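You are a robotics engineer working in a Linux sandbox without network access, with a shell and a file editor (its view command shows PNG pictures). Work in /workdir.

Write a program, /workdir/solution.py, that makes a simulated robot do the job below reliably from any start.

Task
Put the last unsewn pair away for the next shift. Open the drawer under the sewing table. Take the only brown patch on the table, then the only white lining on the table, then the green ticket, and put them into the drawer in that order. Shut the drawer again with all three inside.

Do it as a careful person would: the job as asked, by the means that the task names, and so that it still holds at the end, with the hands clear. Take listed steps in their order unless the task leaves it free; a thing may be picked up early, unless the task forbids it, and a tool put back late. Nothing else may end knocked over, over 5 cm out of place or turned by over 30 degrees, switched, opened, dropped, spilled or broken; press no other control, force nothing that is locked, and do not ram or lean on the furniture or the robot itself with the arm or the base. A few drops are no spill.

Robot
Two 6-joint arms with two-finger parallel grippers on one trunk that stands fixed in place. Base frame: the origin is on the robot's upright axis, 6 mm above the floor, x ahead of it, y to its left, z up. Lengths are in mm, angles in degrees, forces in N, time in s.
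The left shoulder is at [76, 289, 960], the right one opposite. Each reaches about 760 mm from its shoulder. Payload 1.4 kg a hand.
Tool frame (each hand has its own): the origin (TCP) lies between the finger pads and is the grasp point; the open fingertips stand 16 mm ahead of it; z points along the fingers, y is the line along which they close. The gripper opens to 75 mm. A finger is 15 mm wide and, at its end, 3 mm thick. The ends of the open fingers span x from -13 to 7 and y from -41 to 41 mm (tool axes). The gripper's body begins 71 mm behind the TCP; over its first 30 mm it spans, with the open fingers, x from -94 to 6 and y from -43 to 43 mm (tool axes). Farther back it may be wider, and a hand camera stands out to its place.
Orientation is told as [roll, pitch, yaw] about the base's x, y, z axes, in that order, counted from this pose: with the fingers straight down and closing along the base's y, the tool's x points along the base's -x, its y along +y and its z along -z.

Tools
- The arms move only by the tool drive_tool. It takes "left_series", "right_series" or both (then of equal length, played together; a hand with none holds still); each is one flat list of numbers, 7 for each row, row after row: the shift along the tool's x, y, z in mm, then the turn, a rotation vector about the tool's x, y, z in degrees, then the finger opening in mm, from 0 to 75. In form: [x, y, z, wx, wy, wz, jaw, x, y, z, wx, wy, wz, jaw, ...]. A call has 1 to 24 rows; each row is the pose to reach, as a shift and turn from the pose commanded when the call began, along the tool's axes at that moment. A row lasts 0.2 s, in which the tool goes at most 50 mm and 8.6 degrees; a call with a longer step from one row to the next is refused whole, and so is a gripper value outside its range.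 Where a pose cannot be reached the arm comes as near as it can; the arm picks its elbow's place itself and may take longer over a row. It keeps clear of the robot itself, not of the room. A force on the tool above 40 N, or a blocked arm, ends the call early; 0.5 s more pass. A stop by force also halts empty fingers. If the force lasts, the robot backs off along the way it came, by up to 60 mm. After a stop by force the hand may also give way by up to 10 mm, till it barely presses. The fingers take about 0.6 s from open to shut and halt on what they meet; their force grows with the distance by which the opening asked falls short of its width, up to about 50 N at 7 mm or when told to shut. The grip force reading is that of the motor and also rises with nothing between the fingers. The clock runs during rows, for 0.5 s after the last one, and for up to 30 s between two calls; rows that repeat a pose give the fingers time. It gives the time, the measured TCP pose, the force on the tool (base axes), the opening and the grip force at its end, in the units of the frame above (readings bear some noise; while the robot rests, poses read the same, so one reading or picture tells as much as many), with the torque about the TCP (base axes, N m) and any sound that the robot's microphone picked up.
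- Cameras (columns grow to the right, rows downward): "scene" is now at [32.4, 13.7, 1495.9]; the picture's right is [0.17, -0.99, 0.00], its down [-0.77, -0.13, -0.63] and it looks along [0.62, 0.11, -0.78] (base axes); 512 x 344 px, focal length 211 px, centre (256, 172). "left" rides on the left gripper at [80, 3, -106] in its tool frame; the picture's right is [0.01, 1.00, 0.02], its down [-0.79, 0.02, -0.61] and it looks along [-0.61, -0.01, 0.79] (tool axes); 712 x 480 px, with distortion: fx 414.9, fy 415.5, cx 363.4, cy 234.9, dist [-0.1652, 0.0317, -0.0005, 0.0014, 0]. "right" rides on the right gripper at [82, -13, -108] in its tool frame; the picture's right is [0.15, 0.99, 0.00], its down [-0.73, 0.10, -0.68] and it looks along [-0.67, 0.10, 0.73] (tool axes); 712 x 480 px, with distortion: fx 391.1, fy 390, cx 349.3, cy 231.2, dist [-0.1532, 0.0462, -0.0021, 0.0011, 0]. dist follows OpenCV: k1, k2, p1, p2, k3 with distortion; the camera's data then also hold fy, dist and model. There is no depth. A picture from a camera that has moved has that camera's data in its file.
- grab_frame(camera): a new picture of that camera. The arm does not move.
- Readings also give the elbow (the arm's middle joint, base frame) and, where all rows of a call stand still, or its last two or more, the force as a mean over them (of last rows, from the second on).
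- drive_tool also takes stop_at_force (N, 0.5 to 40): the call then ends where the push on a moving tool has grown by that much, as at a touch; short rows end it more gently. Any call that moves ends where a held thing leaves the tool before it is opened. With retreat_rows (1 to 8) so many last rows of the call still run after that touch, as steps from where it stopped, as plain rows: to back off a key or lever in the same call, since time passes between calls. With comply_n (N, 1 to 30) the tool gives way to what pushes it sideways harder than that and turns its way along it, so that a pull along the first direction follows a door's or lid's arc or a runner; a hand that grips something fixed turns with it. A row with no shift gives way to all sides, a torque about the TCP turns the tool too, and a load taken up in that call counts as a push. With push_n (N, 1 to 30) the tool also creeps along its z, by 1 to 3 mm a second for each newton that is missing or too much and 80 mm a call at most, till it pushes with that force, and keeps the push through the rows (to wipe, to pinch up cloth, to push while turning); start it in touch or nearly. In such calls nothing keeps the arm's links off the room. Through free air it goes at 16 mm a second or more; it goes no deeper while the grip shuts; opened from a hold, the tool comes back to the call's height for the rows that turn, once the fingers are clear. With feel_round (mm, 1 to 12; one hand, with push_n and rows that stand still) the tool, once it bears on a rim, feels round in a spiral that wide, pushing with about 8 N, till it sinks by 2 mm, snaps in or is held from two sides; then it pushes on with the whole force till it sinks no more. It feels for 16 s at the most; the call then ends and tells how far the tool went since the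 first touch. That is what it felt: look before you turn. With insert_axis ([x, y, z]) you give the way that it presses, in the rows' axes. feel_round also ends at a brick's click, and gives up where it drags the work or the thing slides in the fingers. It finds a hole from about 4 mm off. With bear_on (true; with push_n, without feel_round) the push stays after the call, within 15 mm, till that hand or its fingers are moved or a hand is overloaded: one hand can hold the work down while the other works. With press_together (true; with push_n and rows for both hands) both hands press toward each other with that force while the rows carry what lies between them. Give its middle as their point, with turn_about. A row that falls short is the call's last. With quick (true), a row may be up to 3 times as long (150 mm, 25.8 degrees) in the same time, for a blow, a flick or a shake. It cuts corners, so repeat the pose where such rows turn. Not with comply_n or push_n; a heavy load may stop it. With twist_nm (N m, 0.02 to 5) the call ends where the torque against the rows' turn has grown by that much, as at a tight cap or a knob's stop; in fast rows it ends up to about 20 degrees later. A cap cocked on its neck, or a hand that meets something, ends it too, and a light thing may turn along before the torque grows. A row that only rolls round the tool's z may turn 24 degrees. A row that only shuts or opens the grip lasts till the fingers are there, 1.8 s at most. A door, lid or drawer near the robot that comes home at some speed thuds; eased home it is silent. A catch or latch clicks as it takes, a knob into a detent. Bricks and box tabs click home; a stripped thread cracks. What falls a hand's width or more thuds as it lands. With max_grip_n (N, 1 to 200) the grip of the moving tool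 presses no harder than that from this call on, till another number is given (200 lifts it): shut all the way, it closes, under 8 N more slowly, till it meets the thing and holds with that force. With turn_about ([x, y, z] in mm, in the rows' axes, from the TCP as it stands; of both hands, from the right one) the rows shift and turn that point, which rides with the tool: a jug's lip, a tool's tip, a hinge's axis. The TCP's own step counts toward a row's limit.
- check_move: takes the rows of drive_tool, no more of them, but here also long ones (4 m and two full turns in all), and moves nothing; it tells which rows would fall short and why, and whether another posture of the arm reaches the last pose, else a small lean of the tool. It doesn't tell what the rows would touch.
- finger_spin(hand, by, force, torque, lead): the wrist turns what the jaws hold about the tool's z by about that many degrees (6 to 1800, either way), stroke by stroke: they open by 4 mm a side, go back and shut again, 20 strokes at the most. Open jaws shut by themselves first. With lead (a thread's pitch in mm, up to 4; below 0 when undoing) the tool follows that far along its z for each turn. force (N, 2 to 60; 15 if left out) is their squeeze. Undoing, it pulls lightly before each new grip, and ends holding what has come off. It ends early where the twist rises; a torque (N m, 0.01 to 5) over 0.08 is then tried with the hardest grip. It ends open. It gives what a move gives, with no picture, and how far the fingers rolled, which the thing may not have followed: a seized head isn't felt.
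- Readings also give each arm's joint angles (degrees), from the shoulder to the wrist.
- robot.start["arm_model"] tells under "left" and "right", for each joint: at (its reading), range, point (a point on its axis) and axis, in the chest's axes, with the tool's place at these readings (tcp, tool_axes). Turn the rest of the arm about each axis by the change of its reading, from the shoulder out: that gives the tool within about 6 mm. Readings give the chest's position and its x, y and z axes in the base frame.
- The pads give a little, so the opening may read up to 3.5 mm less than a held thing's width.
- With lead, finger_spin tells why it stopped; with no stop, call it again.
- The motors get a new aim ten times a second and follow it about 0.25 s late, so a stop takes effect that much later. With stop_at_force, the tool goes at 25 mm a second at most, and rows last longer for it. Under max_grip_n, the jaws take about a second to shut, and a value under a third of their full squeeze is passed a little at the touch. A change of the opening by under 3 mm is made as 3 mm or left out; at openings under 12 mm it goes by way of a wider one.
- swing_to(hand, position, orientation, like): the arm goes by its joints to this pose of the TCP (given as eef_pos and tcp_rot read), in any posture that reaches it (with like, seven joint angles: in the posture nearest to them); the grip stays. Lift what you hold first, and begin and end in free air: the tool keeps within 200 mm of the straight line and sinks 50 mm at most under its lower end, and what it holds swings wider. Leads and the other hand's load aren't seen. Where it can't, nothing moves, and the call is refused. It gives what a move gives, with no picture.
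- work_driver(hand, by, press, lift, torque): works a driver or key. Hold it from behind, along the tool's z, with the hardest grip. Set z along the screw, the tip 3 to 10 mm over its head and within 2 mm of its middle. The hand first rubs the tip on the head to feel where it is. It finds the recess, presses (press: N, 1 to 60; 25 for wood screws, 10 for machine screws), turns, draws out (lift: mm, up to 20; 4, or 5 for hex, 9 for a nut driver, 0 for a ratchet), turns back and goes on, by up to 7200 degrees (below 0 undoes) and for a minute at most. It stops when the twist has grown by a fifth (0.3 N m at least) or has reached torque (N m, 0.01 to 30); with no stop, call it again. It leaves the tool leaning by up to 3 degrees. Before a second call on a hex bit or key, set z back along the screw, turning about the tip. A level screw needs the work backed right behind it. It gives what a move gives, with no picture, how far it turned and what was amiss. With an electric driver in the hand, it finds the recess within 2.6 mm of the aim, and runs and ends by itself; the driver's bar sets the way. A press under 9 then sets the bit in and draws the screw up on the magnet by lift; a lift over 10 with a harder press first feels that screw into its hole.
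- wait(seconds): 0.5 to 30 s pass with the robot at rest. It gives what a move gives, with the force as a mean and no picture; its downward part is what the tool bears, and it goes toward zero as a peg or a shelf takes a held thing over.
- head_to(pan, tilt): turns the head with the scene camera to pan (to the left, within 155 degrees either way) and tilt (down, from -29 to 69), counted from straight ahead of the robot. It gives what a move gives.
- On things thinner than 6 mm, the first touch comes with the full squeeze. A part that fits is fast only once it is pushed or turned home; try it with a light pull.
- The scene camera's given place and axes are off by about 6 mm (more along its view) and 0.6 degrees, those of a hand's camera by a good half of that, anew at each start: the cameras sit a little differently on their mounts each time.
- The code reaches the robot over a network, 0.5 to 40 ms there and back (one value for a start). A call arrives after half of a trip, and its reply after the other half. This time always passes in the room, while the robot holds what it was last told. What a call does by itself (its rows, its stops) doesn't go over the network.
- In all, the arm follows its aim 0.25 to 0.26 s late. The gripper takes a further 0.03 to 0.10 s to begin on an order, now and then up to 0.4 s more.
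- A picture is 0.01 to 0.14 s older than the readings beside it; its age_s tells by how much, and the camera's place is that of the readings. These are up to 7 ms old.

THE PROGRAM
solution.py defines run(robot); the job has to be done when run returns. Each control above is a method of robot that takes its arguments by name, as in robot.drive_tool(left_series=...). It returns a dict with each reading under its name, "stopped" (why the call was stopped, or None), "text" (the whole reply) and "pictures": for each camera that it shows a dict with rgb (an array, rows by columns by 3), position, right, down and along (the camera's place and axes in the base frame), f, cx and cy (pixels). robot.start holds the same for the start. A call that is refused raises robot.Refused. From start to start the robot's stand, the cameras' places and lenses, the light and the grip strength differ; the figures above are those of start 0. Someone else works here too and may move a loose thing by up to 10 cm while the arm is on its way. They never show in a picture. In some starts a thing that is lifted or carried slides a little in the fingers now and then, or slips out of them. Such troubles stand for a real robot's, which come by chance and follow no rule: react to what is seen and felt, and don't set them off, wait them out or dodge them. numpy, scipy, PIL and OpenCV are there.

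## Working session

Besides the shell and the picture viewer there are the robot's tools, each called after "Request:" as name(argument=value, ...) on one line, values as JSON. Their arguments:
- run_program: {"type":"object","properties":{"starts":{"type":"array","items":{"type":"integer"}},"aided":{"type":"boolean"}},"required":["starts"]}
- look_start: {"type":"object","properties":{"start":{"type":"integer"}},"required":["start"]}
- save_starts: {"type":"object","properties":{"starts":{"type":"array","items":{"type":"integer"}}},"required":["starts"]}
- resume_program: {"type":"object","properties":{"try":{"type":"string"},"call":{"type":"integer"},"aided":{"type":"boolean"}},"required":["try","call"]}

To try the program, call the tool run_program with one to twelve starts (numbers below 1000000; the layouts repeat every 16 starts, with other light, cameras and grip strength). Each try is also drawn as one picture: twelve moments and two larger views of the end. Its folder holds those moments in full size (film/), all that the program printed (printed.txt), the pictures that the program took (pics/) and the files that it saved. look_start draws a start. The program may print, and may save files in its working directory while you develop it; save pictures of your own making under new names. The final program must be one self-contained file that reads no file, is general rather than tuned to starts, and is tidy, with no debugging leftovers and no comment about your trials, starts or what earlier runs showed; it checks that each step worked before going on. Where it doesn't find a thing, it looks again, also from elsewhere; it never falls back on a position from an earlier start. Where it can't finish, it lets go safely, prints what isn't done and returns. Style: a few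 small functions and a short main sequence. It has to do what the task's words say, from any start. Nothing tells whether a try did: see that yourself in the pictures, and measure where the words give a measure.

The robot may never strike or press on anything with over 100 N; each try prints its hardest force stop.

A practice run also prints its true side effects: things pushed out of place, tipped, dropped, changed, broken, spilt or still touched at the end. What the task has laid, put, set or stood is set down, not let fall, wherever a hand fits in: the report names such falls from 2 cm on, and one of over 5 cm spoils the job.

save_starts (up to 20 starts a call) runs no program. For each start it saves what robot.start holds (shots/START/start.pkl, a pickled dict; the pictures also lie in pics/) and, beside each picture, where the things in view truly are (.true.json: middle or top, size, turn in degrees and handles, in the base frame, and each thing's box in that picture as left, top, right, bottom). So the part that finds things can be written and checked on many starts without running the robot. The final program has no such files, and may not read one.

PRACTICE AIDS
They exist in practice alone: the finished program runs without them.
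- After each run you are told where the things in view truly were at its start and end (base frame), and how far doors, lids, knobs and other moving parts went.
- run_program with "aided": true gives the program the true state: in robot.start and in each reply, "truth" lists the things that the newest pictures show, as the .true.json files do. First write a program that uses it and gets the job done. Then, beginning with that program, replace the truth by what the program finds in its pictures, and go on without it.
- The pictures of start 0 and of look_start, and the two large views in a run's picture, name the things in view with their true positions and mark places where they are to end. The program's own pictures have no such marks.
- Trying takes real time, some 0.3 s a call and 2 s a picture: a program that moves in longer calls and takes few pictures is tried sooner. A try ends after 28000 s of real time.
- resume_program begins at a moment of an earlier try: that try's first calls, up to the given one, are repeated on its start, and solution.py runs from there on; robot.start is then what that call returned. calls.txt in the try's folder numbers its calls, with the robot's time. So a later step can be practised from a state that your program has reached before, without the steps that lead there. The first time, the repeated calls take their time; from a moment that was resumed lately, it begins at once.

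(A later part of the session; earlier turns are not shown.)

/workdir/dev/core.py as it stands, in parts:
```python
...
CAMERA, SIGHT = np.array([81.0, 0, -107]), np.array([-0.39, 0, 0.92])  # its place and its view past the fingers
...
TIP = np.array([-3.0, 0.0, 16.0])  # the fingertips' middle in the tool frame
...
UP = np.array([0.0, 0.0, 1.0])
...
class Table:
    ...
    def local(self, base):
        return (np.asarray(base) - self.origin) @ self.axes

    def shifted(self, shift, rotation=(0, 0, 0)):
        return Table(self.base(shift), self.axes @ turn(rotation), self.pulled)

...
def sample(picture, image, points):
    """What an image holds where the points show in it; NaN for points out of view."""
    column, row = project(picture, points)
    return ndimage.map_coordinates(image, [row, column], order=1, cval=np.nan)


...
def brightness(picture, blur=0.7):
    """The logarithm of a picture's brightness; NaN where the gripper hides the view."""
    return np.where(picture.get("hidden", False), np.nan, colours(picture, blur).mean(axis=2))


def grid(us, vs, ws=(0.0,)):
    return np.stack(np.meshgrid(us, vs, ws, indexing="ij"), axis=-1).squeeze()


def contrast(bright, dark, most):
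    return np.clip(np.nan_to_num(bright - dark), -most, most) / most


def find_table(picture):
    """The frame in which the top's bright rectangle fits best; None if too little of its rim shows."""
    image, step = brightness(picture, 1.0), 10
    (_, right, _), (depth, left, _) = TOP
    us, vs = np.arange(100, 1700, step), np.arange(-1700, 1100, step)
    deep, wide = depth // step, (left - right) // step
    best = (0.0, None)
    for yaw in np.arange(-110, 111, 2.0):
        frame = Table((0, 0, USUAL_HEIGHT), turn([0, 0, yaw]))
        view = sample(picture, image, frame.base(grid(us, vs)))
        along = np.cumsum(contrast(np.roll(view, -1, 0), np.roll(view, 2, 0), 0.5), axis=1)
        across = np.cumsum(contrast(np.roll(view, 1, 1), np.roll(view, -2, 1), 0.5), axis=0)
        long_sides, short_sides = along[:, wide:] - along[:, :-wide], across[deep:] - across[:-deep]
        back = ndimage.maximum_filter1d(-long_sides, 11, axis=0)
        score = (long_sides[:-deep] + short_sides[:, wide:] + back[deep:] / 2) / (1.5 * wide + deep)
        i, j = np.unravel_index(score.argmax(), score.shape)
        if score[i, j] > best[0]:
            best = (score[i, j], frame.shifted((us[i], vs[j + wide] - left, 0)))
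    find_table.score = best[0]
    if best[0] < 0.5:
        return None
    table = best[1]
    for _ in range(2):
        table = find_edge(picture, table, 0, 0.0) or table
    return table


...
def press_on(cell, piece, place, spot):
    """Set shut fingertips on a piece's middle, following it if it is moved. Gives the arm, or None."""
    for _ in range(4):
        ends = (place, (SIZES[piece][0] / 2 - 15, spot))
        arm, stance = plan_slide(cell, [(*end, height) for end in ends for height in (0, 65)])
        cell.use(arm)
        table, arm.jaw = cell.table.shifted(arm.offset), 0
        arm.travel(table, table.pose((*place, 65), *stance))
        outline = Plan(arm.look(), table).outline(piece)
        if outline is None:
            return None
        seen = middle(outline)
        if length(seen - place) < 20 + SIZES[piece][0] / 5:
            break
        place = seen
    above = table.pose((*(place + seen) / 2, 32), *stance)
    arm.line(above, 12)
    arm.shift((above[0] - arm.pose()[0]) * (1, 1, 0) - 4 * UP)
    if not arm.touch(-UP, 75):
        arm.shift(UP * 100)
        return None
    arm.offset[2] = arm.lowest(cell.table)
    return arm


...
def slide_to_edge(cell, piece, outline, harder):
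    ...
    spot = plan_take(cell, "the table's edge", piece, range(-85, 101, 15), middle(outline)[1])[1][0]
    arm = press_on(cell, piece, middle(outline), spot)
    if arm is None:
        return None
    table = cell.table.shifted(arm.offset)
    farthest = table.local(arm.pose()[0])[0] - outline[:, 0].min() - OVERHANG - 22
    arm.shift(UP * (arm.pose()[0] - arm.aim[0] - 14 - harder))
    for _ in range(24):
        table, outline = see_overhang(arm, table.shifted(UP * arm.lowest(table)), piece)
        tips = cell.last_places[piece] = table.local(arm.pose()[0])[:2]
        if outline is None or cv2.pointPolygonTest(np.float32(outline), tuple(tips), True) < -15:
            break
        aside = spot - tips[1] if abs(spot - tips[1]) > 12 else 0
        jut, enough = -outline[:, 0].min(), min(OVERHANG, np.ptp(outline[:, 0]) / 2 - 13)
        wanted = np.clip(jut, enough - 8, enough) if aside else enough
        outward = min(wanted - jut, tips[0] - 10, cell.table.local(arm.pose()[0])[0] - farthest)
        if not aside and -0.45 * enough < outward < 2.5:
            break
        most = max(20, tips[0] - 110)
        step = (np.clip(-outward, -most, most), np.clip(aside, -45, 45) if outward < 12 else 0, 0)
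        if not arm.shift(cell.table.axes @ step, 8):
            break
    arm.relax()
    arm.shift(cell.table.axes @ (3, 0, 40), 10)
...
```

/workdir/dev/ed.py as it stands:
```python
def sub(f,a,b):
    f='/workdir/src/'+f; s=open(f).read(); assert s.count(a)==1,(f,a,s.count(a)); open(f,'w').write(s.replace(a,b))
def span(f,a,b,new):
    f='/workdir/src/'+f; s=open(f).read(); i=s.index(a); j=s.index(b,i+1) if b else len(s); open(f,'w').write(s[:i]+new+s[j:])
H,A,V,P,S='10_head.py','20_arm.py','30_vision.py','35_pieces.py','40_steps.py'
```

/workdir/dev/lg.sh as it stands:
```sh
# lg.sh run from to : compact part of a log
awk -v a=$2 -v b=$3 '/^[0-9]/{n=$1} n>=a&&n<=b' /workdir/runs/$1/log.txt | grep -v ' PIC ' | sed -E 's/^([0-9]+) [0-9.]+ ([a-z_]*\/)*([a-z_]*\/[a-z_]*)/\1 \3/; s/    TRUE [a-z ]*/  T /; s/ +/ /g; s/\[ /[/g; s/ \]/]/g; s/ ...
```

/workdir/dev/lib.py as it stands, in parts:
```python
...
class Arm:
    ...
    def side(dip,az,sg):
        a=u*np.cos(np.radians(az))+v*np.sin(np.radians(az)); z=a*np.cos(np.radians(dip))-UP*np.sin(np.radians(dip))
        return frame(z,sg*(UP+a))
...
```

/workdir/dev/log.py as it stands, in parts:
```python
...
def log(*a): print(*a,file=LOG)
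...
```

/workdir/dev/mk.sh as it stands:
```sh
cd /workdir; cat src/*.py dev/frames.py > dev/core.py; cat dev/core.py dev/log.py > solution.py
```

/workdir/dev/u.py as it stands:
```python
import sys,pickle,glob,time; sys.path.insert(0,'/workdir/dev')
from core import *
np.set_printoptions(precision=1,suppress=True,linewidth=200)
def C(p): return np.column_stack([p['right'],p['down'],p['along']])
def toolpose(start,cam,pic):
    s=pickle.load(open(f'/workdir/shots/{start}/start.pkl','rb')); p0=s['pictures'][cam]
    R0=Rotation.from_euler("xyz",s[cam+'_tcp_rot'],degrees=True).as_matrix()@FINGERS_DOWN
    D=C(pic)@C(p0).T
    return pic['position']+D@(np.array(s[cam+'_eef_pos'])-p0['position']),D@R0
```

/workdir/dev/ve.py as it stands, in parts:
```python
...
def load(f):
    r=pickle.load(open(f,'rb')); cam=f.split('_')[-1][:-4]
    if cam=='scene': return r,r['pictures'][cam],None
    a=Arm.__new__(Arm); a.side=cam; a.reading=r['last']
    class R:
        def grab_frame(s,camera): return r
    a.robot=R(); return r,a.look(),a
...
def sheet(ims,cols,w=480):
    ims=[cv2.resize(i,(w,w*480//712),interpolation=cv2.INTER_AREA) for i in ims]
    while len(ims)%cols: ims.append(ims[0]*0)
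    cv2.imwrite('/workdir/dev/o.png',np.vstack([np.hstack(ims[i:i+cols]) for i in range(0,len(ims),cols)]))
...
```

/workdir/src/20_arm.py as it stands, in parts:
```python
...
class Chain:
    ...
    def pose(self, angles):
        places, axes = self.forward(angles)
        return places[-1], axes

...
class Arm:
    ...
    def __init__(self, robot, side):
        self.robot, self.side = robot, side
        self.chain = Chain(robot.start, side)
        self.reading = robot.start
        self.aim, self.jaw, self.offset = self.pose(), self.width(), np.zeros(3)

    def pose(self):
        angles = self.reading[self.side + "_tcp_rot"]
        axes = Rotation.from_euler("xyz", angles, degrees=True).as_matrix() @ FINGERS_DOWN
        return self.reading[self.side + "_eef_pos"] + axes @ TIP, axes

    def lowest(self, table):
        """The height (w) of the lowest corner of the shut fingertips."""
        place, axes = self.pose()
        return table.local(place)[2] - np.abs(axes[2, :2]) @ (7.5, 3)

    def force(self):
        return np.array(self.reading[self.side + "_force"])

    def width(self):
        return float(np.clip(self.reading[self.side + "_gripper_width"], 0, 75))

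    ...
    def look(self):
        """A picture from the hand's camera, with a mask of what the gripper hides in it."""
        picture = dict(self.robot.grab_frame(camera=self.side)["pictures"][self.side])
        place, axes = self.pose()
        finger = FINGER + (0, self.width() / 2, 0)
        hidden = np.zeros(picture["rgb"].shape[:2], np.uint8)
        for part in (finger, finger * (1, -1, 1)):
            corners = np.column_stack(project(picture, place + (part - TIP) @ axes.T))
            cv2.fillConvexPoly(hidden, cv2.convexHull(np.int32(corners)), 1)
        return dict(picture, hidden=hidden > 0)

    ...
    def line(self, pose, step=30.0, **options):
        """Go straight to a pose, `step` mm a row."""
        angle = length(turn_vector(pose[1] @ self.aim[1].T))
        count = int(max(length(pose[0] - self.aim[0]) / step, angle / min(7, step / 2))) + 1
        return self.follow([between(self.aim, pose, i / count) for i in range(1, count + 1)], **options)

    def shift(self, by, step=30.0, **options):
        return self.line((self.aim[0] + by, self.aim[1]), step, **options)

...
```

View /workdir/runs/019_start504/film.png

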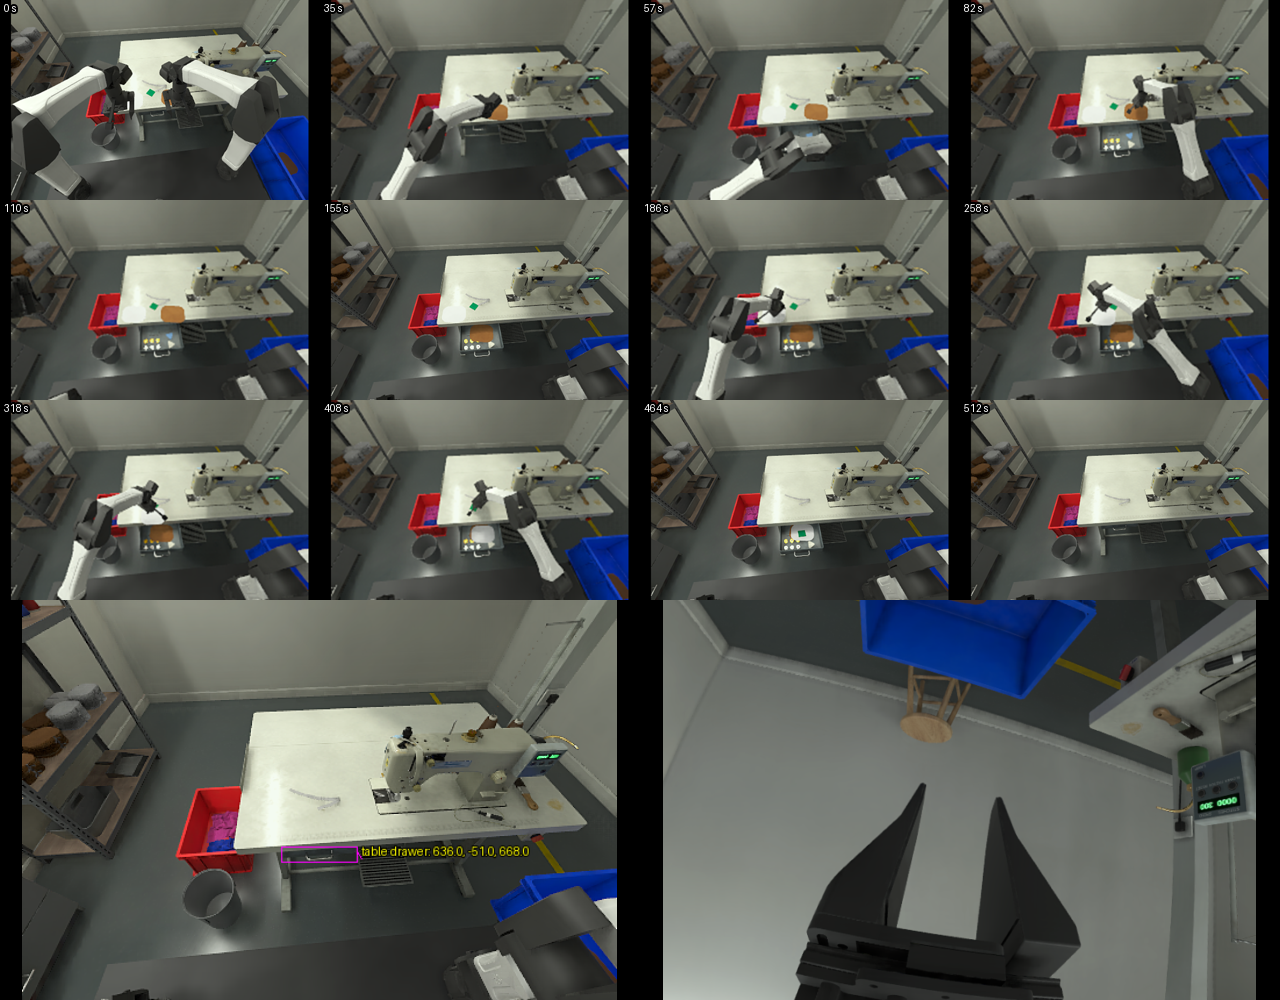

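```bash
cd /workdir; sh dev/lg.sh 019_start503 148 189 150; grep -n "thud" runs/019_start503/log.txt | cut -c1-60; cd dev; cat vf.py | head -30; python3 vf.py 3 520 019_start503:154,167,171,173,175,177,179,181,184
```

```text
148 park/travel r [-673 52 409] aim [0 4 -2] [120 -31 139] F [1 -3 3] w 36 0
 > find_pull 209 0.97 [-209 -2 0]
 > in_drawer white lining True
 > find_pull 209 0.97 [-209 -2 0]
 > in_drawer green ticket False
 > outline green ticket [98 -2] [164 62] mid [131 30]
 > choose the table's edge right [35 12 0 90 -70 50] room 30
 > choose the piece right [45 0 -65] room 30
152 press_on/travel r [-174 130 391] aim [4 1 3] [49 -11 0] F [-3 1 -7] w 0 43
153 press_on/travel r [132 29 88] aim [-3 1 -10] [44 0 -65] F [2 -1 1] w 0 43
 > outline green ticket [94 10] [164 74] mid [129 42]
155 slide_to_edge/press_on r [128 33 55] aim [0 3 -10] [44 0 -65] F [5 -2 0] w 0 43
156 press_on/shift r [127 35 50] aim [1 4 -9] [44 0 -65] F [0 -1 2] w 0 43
157 touch/shift r [128 35 44] aim [0 4 -9] [44 0 -65] F [0 -1 2] w 0 43
158 touch/shift r [128 35 39] aim [-1 4 -10] [44 0 -65] F [-3 1 2] w 0 43
159 touch/shift r [127 34 34] aim [0 4 -11] [44 0 -65] F [2 -1 1] w 0 43
160 touch/shift r [127 35 26] aim [0 4 -9] [44 0 -65] F [1 -1 0] w 0 43
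161 touch/shift r [127 35 21] aim [0 3 -10] [44 0 -65] F [-7 2 3] w 0 44
162 touch/shift r [128 34 18] aim [-1 4 -13] [44 0 -65] F [-1 0 3] w 0 43
163 touch/shift r [131 34 18] aim [-4 5 -19] [43 -1 -65] F [-11 4 4] w 0 44
164 slide_to_edge/shift r [132 34 19] aim [-5 5 -15] [43 -1 -65] F [9 -3 -1] w 0 42
 > outline green ticket [94 10] [162 68] mid [128 39]
 > find_edge 0.10 6 0 [4 39 15]
166 slide_to_edge/shift r [119 34 19] aim [-12 4 -15] [42 -1 -66] F [10 -4 -2] w 0 43
 > outline green ticket [76 10] [142 66] mid [109 38]
 > find_edge 0.21 -2 -1 [2 38 15]
168 slide_to_edge/shift r [100 35 19] aim [-13 3 -15] [42 -1 -66] F [10 -2 -1] w 0 44
 > outline green ticket [60 8] [126 62] mid [93 35]
 > find_edge 0.34 -3 0 [-0 35 14]
170 slide_to_edge/shift r [80 33 18] aim [-13 5 -14] [42 -1 -66] F [6 -2 0] w 0 43
 > outline green ticket [44 6] [112 60] mid [78 33]
 > find_edge 0.41 -3 -0 [-3 33 13]
172 slide_to_edge/shift r [59 34 18] aim [-12 4 -14] [42 -1 -66] F [8 -1 -1] w 0 43
 > outline green ticket [26 6] [92 58] mid [59 32]
 > find_edge 0.48 -2 -0 [-5 31 14]
174 slide_to_edge/shift r [39 34 17] aim [-12 5 -13] [42 -1 -66] F [6 0 -1] w 0 43
 > outline green ticket [10 6] [76 58] mid [43 32]
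 > find_edge 0.22 -1 -1 [-6 31 13]
176 slide_to_edge/shift r [20 34 17] aim [-13 4 -13] [42 -1 -66] F [6 -2 0] w 0 43
 > outline green ticket [-6 6] [58 56] mid [26 31]
 > find_edge 0.28 -3 -1 [-9 30 13]
178 slide_to_edge/shift r [4 34 17] aim [-13 5 -13] [42 -1 -66] F [4 -1 -1] w 0 43
 > outline green ticket [-18 6] [44 56] mid [13 31]
 > find_edge 0.13 -4 0 [-13 30 12]
180 slide_to_edge/shift r [-8 36 7] aim [-4 2 -3] [44 0 -66] F [4 -1 -2] w 0 43
 > outline green ticket NONE
182 slide_to_edge/relax r [-9 37 6] aim [1 0 1] [44 0 -66] F [-2 1 0] w 0 43
183 slide_to_edge/shift r [-8 38 38] aim [3 -2 10] [45 0 -65] F [1 -1 -3] w 0 43
 > outline green ticket NONE
186 park/travel r [-330 62 407] aim [-1 1 0] [59 -30 40] F [2 0 1] w 0 43
187 park/travel r [-673 53 408] aim [0 4 0] [120 -31 138] F [-2 -1 6] w 0 43
 > find_pull 209 0.97 [-209 -2 0]
 > in_drawer green ticket True
 > choose the drawer's handle right [0 50 42 0 90] room 30
270:202 285.9 draw/touch/shift r [ -0.3   0.9 -86.2] aim [ 9
# vf.py cols width run:n,n ... : show stored frames
from ve import *
ims=[]
for a in sys.argv[3:]:
    d,ns=a.split(':')
    for n in ns.split(','):
        r,p,arm=load(glob.glob(f'/workdir/runs/{d}/f{int(n):03d}_*')[0]); im=base(p); cv2.putText(im,f'{d[4:]} {n}',(4,24),0,.8,(0,160,255),2); ims.append(im)
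sheet(ims,int(sys.argv[1]),int(sys.argv[2]))
```

View /workdir/dev/o.png

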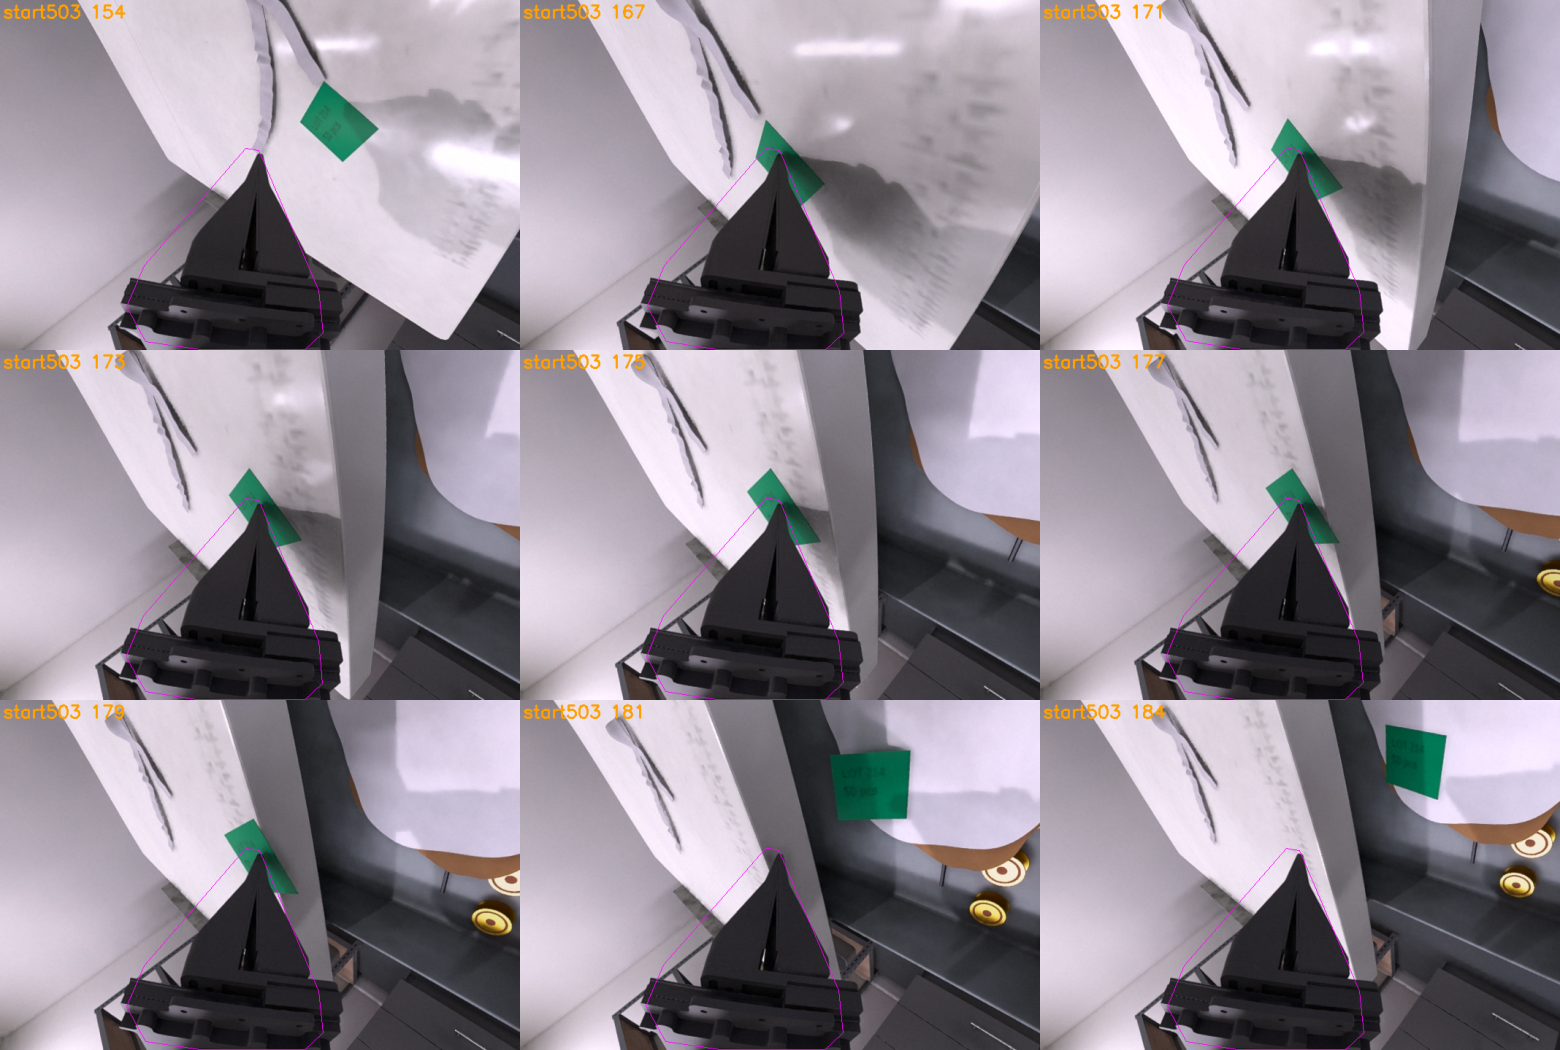

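```bash
cd /workdir/dev; cat ve.py | head -40; cat > ft.py <<'E'
from ve import *
ims=[]
def face(y,z): 
    Y,Z=np.meshgrid(y,z); return np.stack([4.5+(Z-16)*0.19,Y,Z],-1)
for d in sorted(glob.glob('/workdir/runs/019*'))[:8]:
    got=set()
    for f in sorted(glob.glob(d+'/f*_[lr]*.pkl')):
        r,p,arm=load(f)
        k=round(arm.width()/12)
        if k in got or k not in (0,4,5): continue
        got.add(k)
        place,axes=arm.pose()
        pts=place+(face(np.arange(-45,45,.25),np.arange(35,-25,-.25))-TIP)@axes.T
        im=np.nan_to_num(sample(p,np.sqrt(p['rgb'].mean(2)/255)*255,pts)).astype(np.uint8)
        im=cv2.cvtColor(im,cv2.COLOR_GRAY2BGR)
        for s in (-1,1): cv2.drawMarker(im,(int(180+s*arm.width()*2),76),(0,0,255),0,12)
        cv2.putText(im,f'{d[-3:]} {arm.side[0]} {arm.width():.0f}',(4,20),0,.6,(0,160,255),2)
        ims.append(im)
        if len(got)==3: break
sheet(ims,6,260)
E
python3 ft.py
```

```text
# view edge detections: ve.py out-cols run[:n,n..] ...
from u import *
import core
def load(f):
    r=pickle.load(open(f,'rb')); cam=f.split('_')[-1][:-4]
    if cam=='scene': return r,r['pictures'][cam],None
    a=Arm.__new__(Arm); a.side=cam; a.reading=r['last']
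    class R:
        def grab_frame(s,camera): return r
    a.robot=R(); return r,a.look(),a
def dots(im,pic,P,col,rad=1):
    for c,w in zip(*project(pic,P)): cv2.circle(im,(int(c),int(w)),rad,col,-1)
def base(pic):
    im=np.ascontiguousarray(pic['rgb'][:,:,::-1]).copy()
    if 'hidden' in pic: cv2.drawContours(im,cv2.findContours(pic['hidden'].astype(np.uint8),0,1)[0],-1,(255,0,255),1)
    return im
def sheet(ims,cols,w=480):
    ims=[cv2.resize(i,(w,w*480//712),interpolation=cv2.INTER_AREA) for i in ims]
    while len(ims)%cols: ims.append(ims[0]*0)
    cv2.imwrite('/workdir/dev/o.png',np.vstack([np.hstack(ims[i:i+cols]) for i in range(0,len(ims),cols)]))
def picks(args,kind):
    for a in args:
        d,_,ns=a.partition(':'); d=glob.glob('/workdir/runs/*'+d)[-1]
        for f in sorted(glob.glob(d+f'/a*_{kind}.pkl')):
            n=int(f.split('/')[-1][1:4]); g=glob.glob(d+f'/f{n:03d}_*')[0]
            if 'scene' not in g and(not ns or str(n) in ns.split(',')): yield d.split('/')[-1],n,load(g),pickle.load(open(f,'rb'))
if __name__=='__main__':
    ims=[]
    for d,n,(r,pic,arm),(t,ax,v,*rest) in picks(sys.argv[2:],'edge'):
        t=Table(**t); e=find_edge(pic,t,ax,v,*rest); im=base(pic); vs=np.arange(v-270,v+271,6)
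        dots(im,pic,t.base(grid([0],vs)),(255,0,0))
        if e: dots(im,pic,e.base(grid([0],vs)),(0,0,255),2); dots(im,pic,e.base(grid([0],vs,[-40])),(0,200,255))
        cv2.putText(im,f'{d[4:]} {n} '+'%.2f %.0f %.1f'%find_edge.score,(4,24),0,.8,(0,160,0),2); ims.append(im)
    sheet(ims,int(sys.argv[1]))
```

View /workdir/dev/o.png

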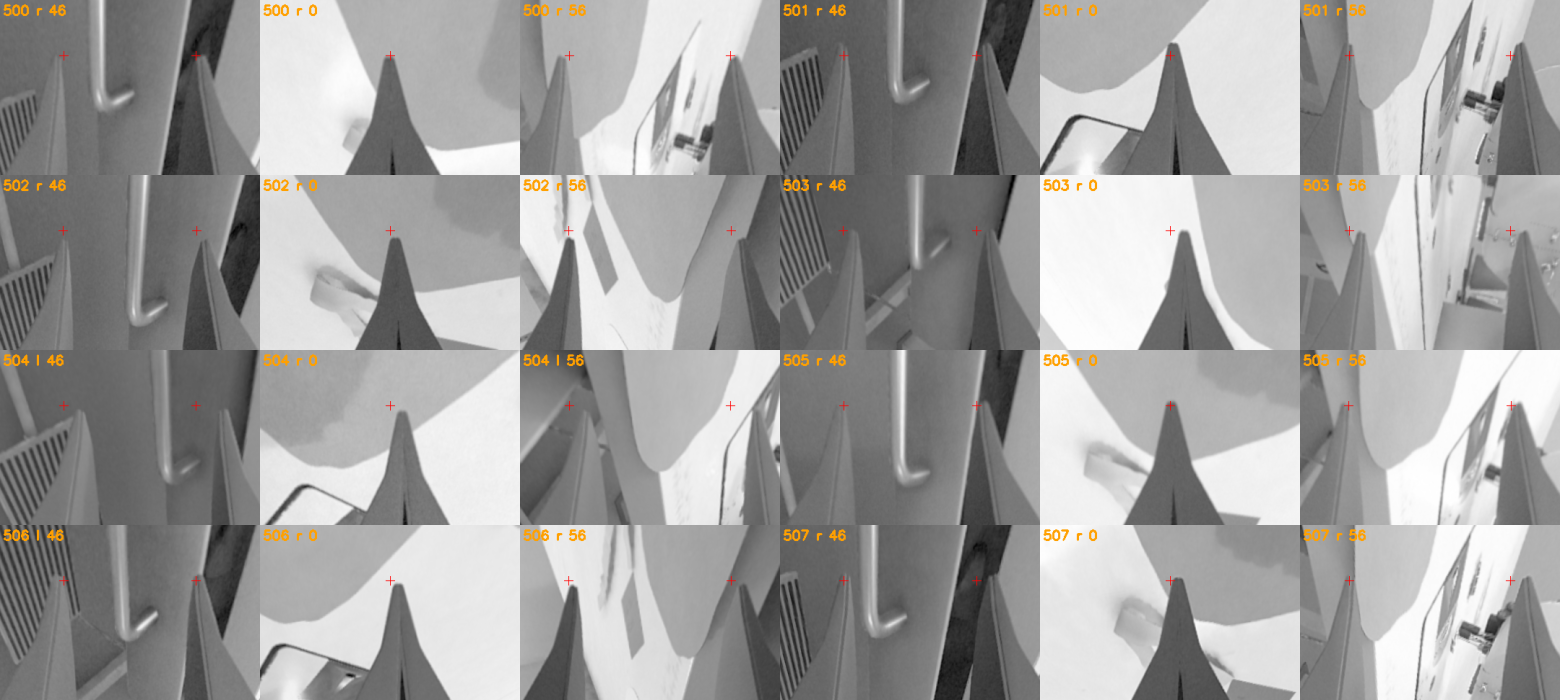

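```bash
cd /workdir/dev; cat > fc.py <<'E'
from ve import *
import time
sight=np.linalg.svd([TIP-CAMERA])[2]
ERR=grid(np.arange(-9,10,3.),np.arange(-11,12.),np.arange(-11,12.)).reshape(-1,3)
def fit(picture,pose,width):
    z=np.r_[16,16,16,np.arange(15,-24,-2.)]
    rim=np.c_[4.5+0.19*(z-16),np.interp(z,(-24,-5,15,16),(17.6,7.3,2,0.8))+width/2,z]
    out=np.where(z[:,None]==16,(0,0,1.5),(0,1,0))
    image=brightness(picture)
    o,i=(sample(picture,image,pose[0]+((ERR@sight)[:,None]+np.vstack([p,p*(1,-1,1)])-TIP)@pose[1].T) for p in (rim+out,rim-out))
    return np.abs(contrast(o,i,1.5)).mean(1)
for d in sorted(sum((glob.glob(f'/workdir/runs/{a}*') for a in sys.argv[1:]),[])):
  for side in ('left','right'):
    E=[];W=[]
    for f in sorted(glob.glob(d+f'/f*_{side}.pkl'))[:24]:
        r,p,arm=load(f); p.pop('hidden'); E.append(fit(p,arm.pose(),arm.width())); W.append(arm.width())
    if not E: continue
    C=np.cumsum(E,0); fin=ERR[C[-1].argmax()]
    print(d[-3:],side[0],fin.astype(int),'|',' '.join('%.0f:%d,%d,%d'%(w,*(ERR[c.argmax()]-fin)) for w,c in list(zip(W,C))[:5]),'%.2f'%E[0].max())
print(sight)
E
time python3 fc.py 019
```

```text
500 l [-3 -3  0] | 0:-6,1,0 0:-6,1,0 0:3,0,0 0:3,0,0 0:0,0,0 0.64
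500 r [-9  0 -1] | 46:0,-1,1 34:6,0,3 0:0,0,-1 0:0,0,-1 0:3,0,-1 0.25
501 l [-6 -2 -2] | 0:6,0,0 0:6,0,0 0:3,0,0 0:3,0,0 0:3,0,0 0.83
501 r [-9  1  2] | 46:3,0,1 34:9,1,3 0:0,0,0 0:0,0,0 0:0,0,0 0.35
502 l [-6 -1 -1] | 0:3,0,0 0:0,0,0 0:0,0,0 0:0,0,0 0:0,0,0 0.69
502 r [-9  1 -2] | 46:0,1,0 34:0,1,0 0:0,1,0 0:0,1,-1 0:0,1,-1 0.32
503 l [-9 -1 -2] | 0:6,-1,0 0:0,0,0 0:0,0,0 0:0,0,0 0:0,0,0 0.62
503 r [-6  5 -1] | 46:6,0,1 34:3,0,1 0:0,0,0 0:-3,0,0 0:-3,0,0 0.25
504 l [-3  7 -3] | 46:3,-10,-4 34:-6,1,3 56:-6,1,2 56:-6,1,2 0:-6,1,2 0.25
504 r [-9  4 -3] | 0:9,1,0 0:0,0,0 0:0,0,0 0:0,0,0 0:0,0,0 0.63
505 r [-6  1 -1] | 46:0,0,2 34:15,3,3 0:-3,0,1 0:-3,0,0 0:-3,0,0 0.28
506 l [-9 -1  0] | 46:9,0,4 34:0,0,1 0:0,0,1 0:0,0,0 0:0,0,0 0.36
506 r [-6  3 -2] | 0:12,1,1 0:0,0,0 0:0,0,0 0:0,0,0 0:0,0,0 0.73
507 l [-9 -2 -2] | 0:0,0,0 0.73
507 r [-9  3 -1] | 46:0,0,3 34:3,1,3 0:18,1,0 0:3,0,0 0:0,0,0 0.28
508 l [-9  1 -3] | 46:0,0,2 34:0,0,2 0:0,0,1 0:0,0,1 0:0,0,1 0.24
509 l [-9  3 -1] | 46:6,-1,1 34:6,-1,1 0:3,-1,0 0:0,0,0 0:0,0,0 0.43
509 r [-9  1 -1] | 0:6,0,0 0:3,0,0 0:3,0,0 0:3,0,0 0:3,0,0 0.75
510 l [-6  1  1] | 46:0,-4,5 34:-3,0,0 46:12,-1,3 34:0,0,0 0.34
510 r [-9  3 -1] | 0:12,1,-1 0:0,0,0 0:0,0,0 0:0,0,0 0:0,0,0 0.66
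511 l [-3  1  1] | 46:0,0,0 34:0,0,0 0.24
511 r [-9  3  1] | 46:0,0,1 34:0,0,1 0:0,0,0 0:0,0,0 0:0,0,0 0.43
[[-0.6  0.   0.8]
 [ 0.   1.   0. ]
 [ 0.8  0.   0.6]]
real	0m30.105s
user	0m28.052s
sys	0m2.045s
```

```bash
cd /workdir/dev; python3 - <<'E'
from ed import *
sub(V,'''def find_table(picture):''','''def find_fingertips(picture, pose, opening):
    """How clearly a hand's camera sees its dark fingertips, and how far (tool axes) from where it should."""
    z = np.r_[16, 16, 16, np.arange(15, -24, -2)]
    rim = np.c_[1.5 + 0.19 * z, np.interp(z, (-24, -5, 15, 16), (17.6, 7.3, 2, 0.8)) + opening / 2, z]
    outward = np.where(z[:, None] == 16, (0, 0, 1.5), (0, 1, 0))
    across = np.arange(-11, 11.1, 0.5)
    errors = grid([0], across, across).reshape(-1, 3) @ np.linalg.svd([TIP - CAMERA])[2]
    sides = [errors[:, None] + np.vstack([side, side * (1, -1, 1)]) - TIP for side in (rim + outward, rim - outward)]
    score = contrast(*sample(picture, brightness(picture), pose[0] + sides @ pose[1].T), 1.5).mean(axis=1)
    return score.max(), errors[score.argmax()]


def find_table(picture):''')
E
sh mk.sh; cat > fc.py <<'E'
from ve import *
al=[]
for d in sorted(sum((glob.glob(f'/workdir/runs/{a}*') for a in sys.argv[1:]),[])):
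  for side in ('left','right'):
    R=[]
    for f in sorted(glob.glob(d+f'/f*_{side}.pkl')):
        r,p,arm=load(f); p=r['pictures'][side]; s,e=find_fingertips(p,arm.pose(),arm.width()); R.append((arm.width(),s,e[1],e[0]/.826))
    if not R: continue
    R=np.array(R); b=R[R[:,1].argmax()]; o=f'{d[-3:]} {side[0]} best {b[0]:.0f} {b[1]:.2f} {b[2]:.1f} {b[3]:.1f}'; al.append(b)
    for lo,hi in((0,3),(30,50),(50,60)):
        m=R[(R[:,0]>=lo)&(R[:,0]<hi)]
        if len(m):
            g=m[m[:,1]>0.35]
            o+=f' | {lo}: {m[:,1].min():.2f}-{m[:,1].max():.2f}'+(' dev %.1f %.1f'%tuple(np.abs(g[:,2:]-b[2:]).max(0)) if len(g) else '')
    print(o)
al=np.array(al); al=al[al[:,1]>.4]; print(al.mean(0),al.std(0))
E
python3 fc.py 019 018
```

```text
322 l best 0 0.78 -0.5 0.5 | 0: 0.24-0.78 dev 0.5 0.5
322 r best 0 0.91 3.5 -1.0 | 0: 0.24-0.91 dev 0.5 1.0 | 30: 0.10-0.46 dev 0.0 2.5 | 50: 0.12-0.39 dev 0.5 1.5
323 l best 36 0.70 -3.0 -2.0 | 0: 0.36-0.69 dev 3.0 7.5 | 30: 0.14-0.70 dev 0.0 0.5 | 50: 0.27-0.62 dev 0.5 0.0
323 r best 0 0.84 3.0 0.0 | 0: 0.39-0.84 dev 0.5 1.5 | 30: 0.58-0.58 dev 0.0 1.5 | 50: 0.46-0.66 dev 0.5 2.0
339 l best 0 0.66 0.0 -2.5 | 0: 0.39-0.66 dev 2.0 3.0 | 30: 0.11-0.54 dev 0.5 4.0 | 50: 0.26-0.44 dev 0.5 5.0
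339 r best 0 0.78 2.5 0.5 | 0: 0.24-0.78 dev 4.5 5.5 | 30: 0.37-0.37 dev 2.5 1.5 | 50: 0.38-0.52 dev 4.5 5.5
341 l best 0 0.82 -2.5 -1.5 | 0: 0.38-0.82 dev 0.5 2.0 | 30: 0.27-0.27 | 50: 0.26-0.31
341 r best 0 0.80 2.5 0.5 | 0: 0.29-0.80 dev 0.5 1.5 | 30: 0.07-0.37 dev 0.0 3.5 | 50: 0.19-0.30
344 l best 0 0.56 -5.0 -2.5 | 0: 0.28-0.56 dev 0.5 1.5 | 30: 0.07-0.19 | 50: 0.23-0.32
344 r best 0 0.70 0.5 -0.5 | 0: 0.17-0.70 dev 2.5 2.5 | 30: 0.14-0.49 dev 2.0 4.0 | 50: 0.30-0.58 dev 0.0 5.0
346 l best 0 0.61 1.5 -4.5 | 0: 0.32-0.61 dev 0.5 0.5 | 30: 0.13-0.32 | 50: 0.11-0.16
346 r best 0 0.71 0.5 1.5 | 0: 0.31-0.71 dev 0.5 0.5 | 30: 0.15-0.65 dev 0.5 2.5 | 50: 0.35-0.41 dev 0.5 3.0
348 l best 0 0.81 -3.0 -4.0 | 0: 0.16-0.81 dev 3.5 4.0 | 30: 0.04-0.35 | 50: 0.25-0.48 dev 3.5 5.0
351 l best 0 0.85 -0.5 0.5 | 0: 0.56-0.85 dev 0.5 1.0 | 30: 0.07-0.08
351 r best 0 0.76 0.5 -4.0 | 0: 0.32-0.76 dev 0.5 1.5 | 30: 0.27-0.58 dev 1.0 4.0 | 50: 0.35-0.58 dev 1.5 4.0
500 l best 0 0.85 -3.0 0.0 | 0: 0.34-0.85 dev 0.5 0.5
500 r best 0 0.68 0.5 -2.0 | 0: 0.31-0.68 dev 0.0 0.0 | 30: 0.09-0.25 | 50: 0.19-0.28
501 l best 0 0.84 -2.0 -2.0 | 0: 0.36-0.84 dev 0.5 0.5 | 50: 0.23-0.36 dev 0.5 4.5
501 r best 0 0.77 1.5 2.0 | 0: 0.59-0.77 dev 0.5 1.0 | 30: 0.06-0.27 | 50: 0.21-0.24
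502 l best 0 0.84 -1.5 -1.0 | 0: 0.49-0.84 dev 0.5 0.5
502 r best 0 0.71 2.5 -4.5 | 0: 0.48-0.71 dev 1.0 1.0 | 30: 0.08-0.24 | 50: 0.22-0.61 dev 0.5 5.5
503 l best 0 0.72 -2.0 -2.5 | 0: 0.49-0.72 dev 1.5 2.0
503 r best 0 0.86 5.0 -1.5 | 0: 0.36-0.86 dev 0.5 0.5 | 30: 0.09-0.19 | 50: 0.19-0.24
504 l best 0 0.83 7.0 -3.5 | 0: 0.53-0.83 dev 0.5 0.5 | 30: 0.05-0.28 | 50: 0.16-0.35
504 r best 0 0.76 5.0 -3.5 | 0: 0.31-0.76 dev 1.0 1.5 | 50: 0.37-0.63 dev 1.0 3.0
505 r best 0 0.77 1.0 -0.5 | 0: 0.28-0.77 dev 0.5 1.0 | 30: 0.06-0.20 | 50: 0.18-0.39 dev 0.0 3.5
506 l best 0 0.71 -1.0 -0.5 | 0: 0.51-0.71 dev 0.5 1.0 | 30: 0.07-0.26 | 50: 0.15-0.16
506 r best 0 0.74 3.5 -1.5 | 0: 0.33-0.74 dev 0.5 1.0 | 50: 0.34-0.60 dev 0.5 2.5
507 l best 0 0.71 -2.5 -2.0 | 0: 0.71-0.71 dev 0.0 0.0
507 r best 0 0.85 3.5 -1.0 | 0: 0.31-0.85 dev 0.5 0.5 | 30: 0.07-0.22 | 50: 0.19-0.30
508 l best 0 0.75 1.5 -3.5 | 0: 0.17-0.75 dev 1.0 0.5 | 30: 0.10-0.29 | 50: 0.17-0.38 dev 1.5 5.0
509 l best 0 0.76 2.5 -1.0 | 0: 0.56-0.76 dev 0.5 0.0 | 30: 0.29-0.68 dev 0.0 2.0 | 50: 0.21-0.59 dev 0.0 2.0
509 r best 0 0.75 1.0 -1.0 | 0: 0.18-0.75 dev 0.5 0.5 | 50: 0.34-0.58 dev 0.5 4.0
510 l best 46 0.31 0.0 2.5 | 30: 0.08-0.31
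510 r best 0 0.74 3.5 -2.0 | 0: 0.19-0.74 dev 0.5 0.5 | 50: 0.42-0.60 dev 0.5 3.5
511 l best 46 0.24 1.5 1.0 | 30: 0.13-0.24
511 r best 0 0.76 3.5 0.5 | 0: 0.20-0.76 dev 0.5 0.5 | 30: 0.18-0.26 | 50: 0.33-0.50 dev 0.0 3.5
[ 1.   0.8  0.8 -1.4] [6.  0.1 2.7 1.7]
```

```bash
cd /workdir; sh dev/lg.sh 019_start504 121 170 130 | grep -v 'touch/shift'; cd dev; python3 vf.py 3 500 019_start504:125,134,137,163,167,204
```

```text
121 slide_to_edge/shift l [53 96 8] aim [-10 -1 -15] [63 0 50] F [-5 4 2] w 0 39
 > outline white lining [-23 8] [119 179] mid [48 94] 1.76 [134 166 -8]
 > find_edge 0.36 -2 -0 [6 93 5]
123 slide_to_edge/relax l [55 97 10] aim [-1 -1 -1] [63 0 50] F [-4 3 -1] w 0 39
124 slide_to_edge/shift l [53 98 37] aim [4 -2 11] [64 0 50] F [0 0 -2] w 0 39
 > outline white lining [-20 7] [124 180] mid [52 94] 1.93 [134 166 171]
 > find_edge 0.36 2 0 [8 94 5]
 > choose the white lining's rim right [94 30 0 -90 -85 70] room 23
127 park/travel l [-23 657 229] aim [2 1 10] [68 24 -23] F [1 1 -4] w 0 39
128 park/travel l [-521 732 395] aim [1 -4 6] [103 39 -109] F [2 -3 -6] w 0 39
129 park/travel l [-566 700 410] aim [2 -3 6] [109 38 -119] F [0 3 1] w 0 40
131 take/travel r [-228 -68 409] aim [-1 1 -2] [59 30 -39] F [0 2 6] w 56 0
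132 take/travel r [-44 99 99] aim [3 -4 -6] [30 1 -89] F [-2 -1 2] w 56 0
133 take/travel r [-43 97 62] aim [2 -3 -4] [30 1 -89] F [-2 1 3] w 56 0
 > find_edge 0.20 -25 7 [12 94 -15]
135 take/reach r [-47 94 -9] aim [3 0 -3] [30 0 -90] F [-2 -5 3] w 56 0
136 reach/shift r [-45 94 -12] aim [3 0 -4] [30 0 -90] F [-3 -3 4] w 56 0
 > find_edge 0.04 6 5 None
138 back_off/grip r [-45 94 -12] aim [3 0 -4] [30 0 -90] F [-3 -2 2] w 56 0
139 back_off/shift r [-53 93 -15] aim [-1 0 -1] [30 0 -90] F [1 1 0] w 56 0
140 back_off/shift r [-54 94 43] aim [-1 0 7] [31 0 -90] F [1 1 -2] w 56 0
142 park/travel r [-260 -41 405] aim [-2 -2 2] [64 34 -49] F [-2 1 -1] w 56 0
143 park/travel r [-344 -517 407] aim [-1 1 0] [78 -41 72] F [3 -1 2] w 56 0
144 park/travel r [-378 -522 406] aim [-1 1 1] [85 -42 82] F [2 -2 6] w 56 0
 > find_pull 176 0.95 [-176 -2 0]
 > in_drawer white lining False
 > outline white lining [-17 21] [117 186] mid [50 104] 1.30 [128 160 173]
 > choose the table's edge left [50 30 0 90 -85 70] room 22
 > choose the piece right [65 0 50] room 30
147 press_on/travel r [-187 -76 400] aim [1 2 1] [57 24 -27] F [0 -3 -4] w 0 42
148 press_on/travel r [58 105 76] aim [4 -1 -3] [65 0 50] F [-2 -1 1] w 0 41
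 > outline white lining [-51 29] [127 210] mid [38 120] 1.50 [161 165 163]
150 slide_to_edge/press_on r [58 112 49] aim [-2 0 -8] [65 1 50] F [5 3 2] w 0 42
151 press_on/shift r [55 111 40] aim [0 1 -3] [65 0 50] F [6 4 1] w 0 42
155 slide_to_edge/shift r [56 112 20] aim [-1 0 -7] [65 1 50] F [-7 -8 2] w 0 41
 > outline white lining [-30 40] [110 196] mid [40 118] 1.80 [125 146 165]
 > find_edge 0.33 -7 5 [5 118 17]
157 slide_to_edge/shift r [59 73 17] aim [-4 -6 -4] [64 1 50] F [6 4 1] w 0 42
 > outline white lining [-3 36] [131 159] mid [64 98] 1.40 [119 132 86]
 > find_edge 0.34 7 0 [11 97 14]
159 slide_to_edge/shift r [58 44 16] aim [-4 -6 -3] [64 1 50] F [7 7 -1] w 0 40
 > outline white lining [-15 28] [123 131] mid [54 80] 1.24 [101 138 88]
 > find_edge 0.34 4 0 [13 79 13]
161 slide_to_edge/relax r [58 45 16] aim [0 -1 0] [63 1 50] F [-1 -1 0] w 0 42
162 slide_to_edge/shift r [57 43 46] aim [3 1 10] [65 0 50] F [6 4 -2] w 0 42
 > outline white lining [-14 -22] [122 130] mid [54 54] 1.41 [134 151 -4]
 > find_edge 0.37 3 -0 [13 52 13]
 > choose the white lining's rim right [53 18 -15 -90 -85 70] room 21
165 take/travel r [-6 47 112] aim [-1 2 5] [31 -14 -58] F [2 4 -1] w 56 0
166 take/travel r [-41 56 81] aim [-1 -3 -4] [18 -15 -89] F [-2 -3 2] w 56 0
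 > find_edge 0.09 -39 8 None
168 back_off/grip r [-40 55 81] aim [-1 -2 -4] [18 -15 -89] F [0 -1 2] w 56 0
169 back_off/shift r [-52 53 75] aim [-2 -1 2] [18 -15 -90] F [3 4 -3] w 56 0
170 back_off/shift r [-54 52 52] aim [-1 1 -2] [18 -15 -90] F [-1 -2 2] w 56 0
```

View /workdir/dev/o.png

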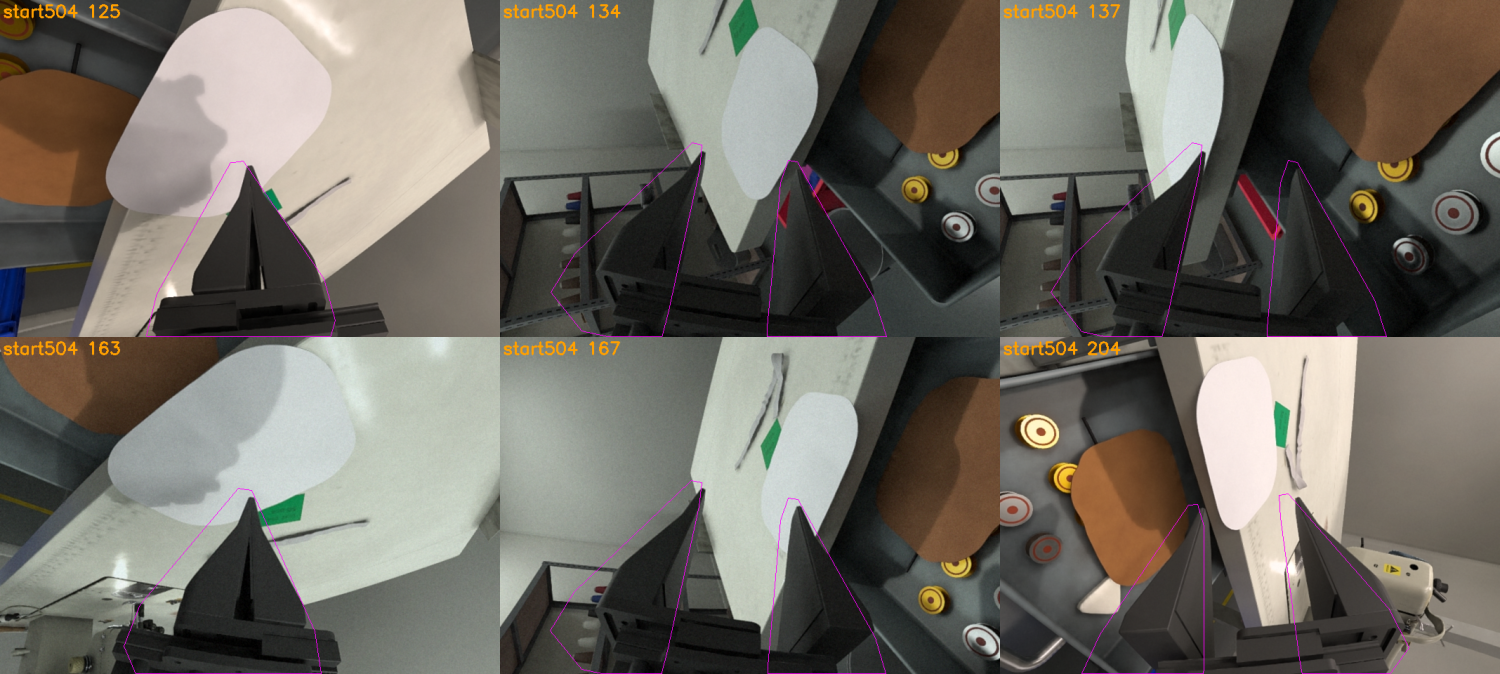

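```bash
cd /workdir/dev; python3 - <<'E'
from ed import *
span(A,'''    def lowest(self, table):''','''    def force(self):''','''    def foot(self):
        """The corner with which the shut fingertips would stand on a level top."""
        place, axes = self.pose()
        return place - axes[:, :2] @ (np.clip(10 * axes[2, :2], -1, 1) * (7.5, 2))

''')
sub(A,'''        self.aim, self.jaw, self.offset = self.pose(), self.width(), np.zeros(3)
''','''        self.aim, self.jaw, self.offset = self.pose(), self.width(), np.zeros(3)
        self.fingertips = 0.4, np.zeros(3)  # their clearest sighting so far
''')
sub(A,'''        """A picture from the hand's camera, with a mask of what the gripper hides in it."""
        picture = dict(self.robot.grab_frame(camera=self.side)["pictures"][self.side])
        place, axes = self.pose()
''','''        """A picture from the hand's camera, lined up with the fingertips, with a mask of what they hide."""
        picture = dict(self.robot.grab_frame(camera=self.side)["pictures"][self.side])
        place, axes = self.pose()
        sighting = find_fingertips(picture, (place, axes), self.width())
        self.fingertips = max(self.fingertips, sighting, key=lambda seen: seen[0])
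        picture["position"] = picture["position"] - axes @ self.fingertips[1]
''')
sub(S,'''    above = table.pose((*(place + seen) / 2, 32), *stance)
    arm.line(above, 12)
    arm.shift((above[0] - arm.pose()[0]) * (1, 1, 0) - 4 * UP)
''','''    above = table.pose((*(place + seen) / 2 + (5, 0), 32), *stance)
    arm.line(above, 12)
    arm.shift((above[0] - arm.foot()) * (1, 1, 0) - 4 * UP)
''')
sub(S,'''"""Set shut fingertips on a piece's middle, following''','''"""Set shut fingertips just behind a piece's middle, following''')
sub(S,"arm.offset[2] = arm.lowest(cell.table)","arm.offset[2] = cell.table.local(arm.foot())[2]")
sub(S,"table.shifted(UP * arm.lowest(table))","table.shifted(UP * table.local(arm.foot()))")
sub(S,"tips = cell.last_places[piece] = table.local(arm.pose()[0])[:2]","tips = cell.last_places[piece] = table.local(arm.foot())[:2]")
sub(S,"tips[0] - 10,","tips[0] - 12,")
E
sh mk.sh; grep -n lowest ../src/*.py; cat > fe.py <<'E'
import sys,glob,re,numpy as np
R=[]
for r in sys.argv[1:]:
  for d in sorted(glob.glob(f'/workdir/runs/{r}*')):
    L=open(d+'/log.txt').read().split('\n'); cur=None
    for l in L:
        if "> choose" in l:
            cur=None
            if "'s rim" in l: cur=[d[-3:],l.split()[4][:3],l.split('[')[1].split()[3]]; R.append(cur)
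        if cur and '> find_edge' in l: cur.append('%s/%s/%s'%tuple(l.split()[2:5])+('N' if 'None' in l else ''))
o=np.array([float(r[3].split('/')[1]) for r in R if len(r)>3]); print(len(o),np.percentile(o,[0,5,25,50,75,95,100]))
for r in R:
    if any(float(x.split('/')[0])<.2 or abs(float(x.split('/')[1]))>28 for x in r[3:]): print(*r)
E
python3 fe.py 017 018 019
```

```text
88 [-39.   -15.6   -5.25  -2.     2.25  10.95  15.  ]
331 lin 90. 0.11/-2/-1.2 0.21/-10/3.0
333 tic -90. 0.09/-3/-4.0 0.57/-3/-5.8
344 lin -90. 0.24/-13/7.0 0.18/3/6.2 0.17/2/6.0
504 lin -90. 0.20/-25/7.0 0.04/6/5.0N
504 lin -90. 0.09/-39/8.8N
504 tic -90. 0.42/-30/6.8 0.45/4/6.2 0.42/4/6.2
```

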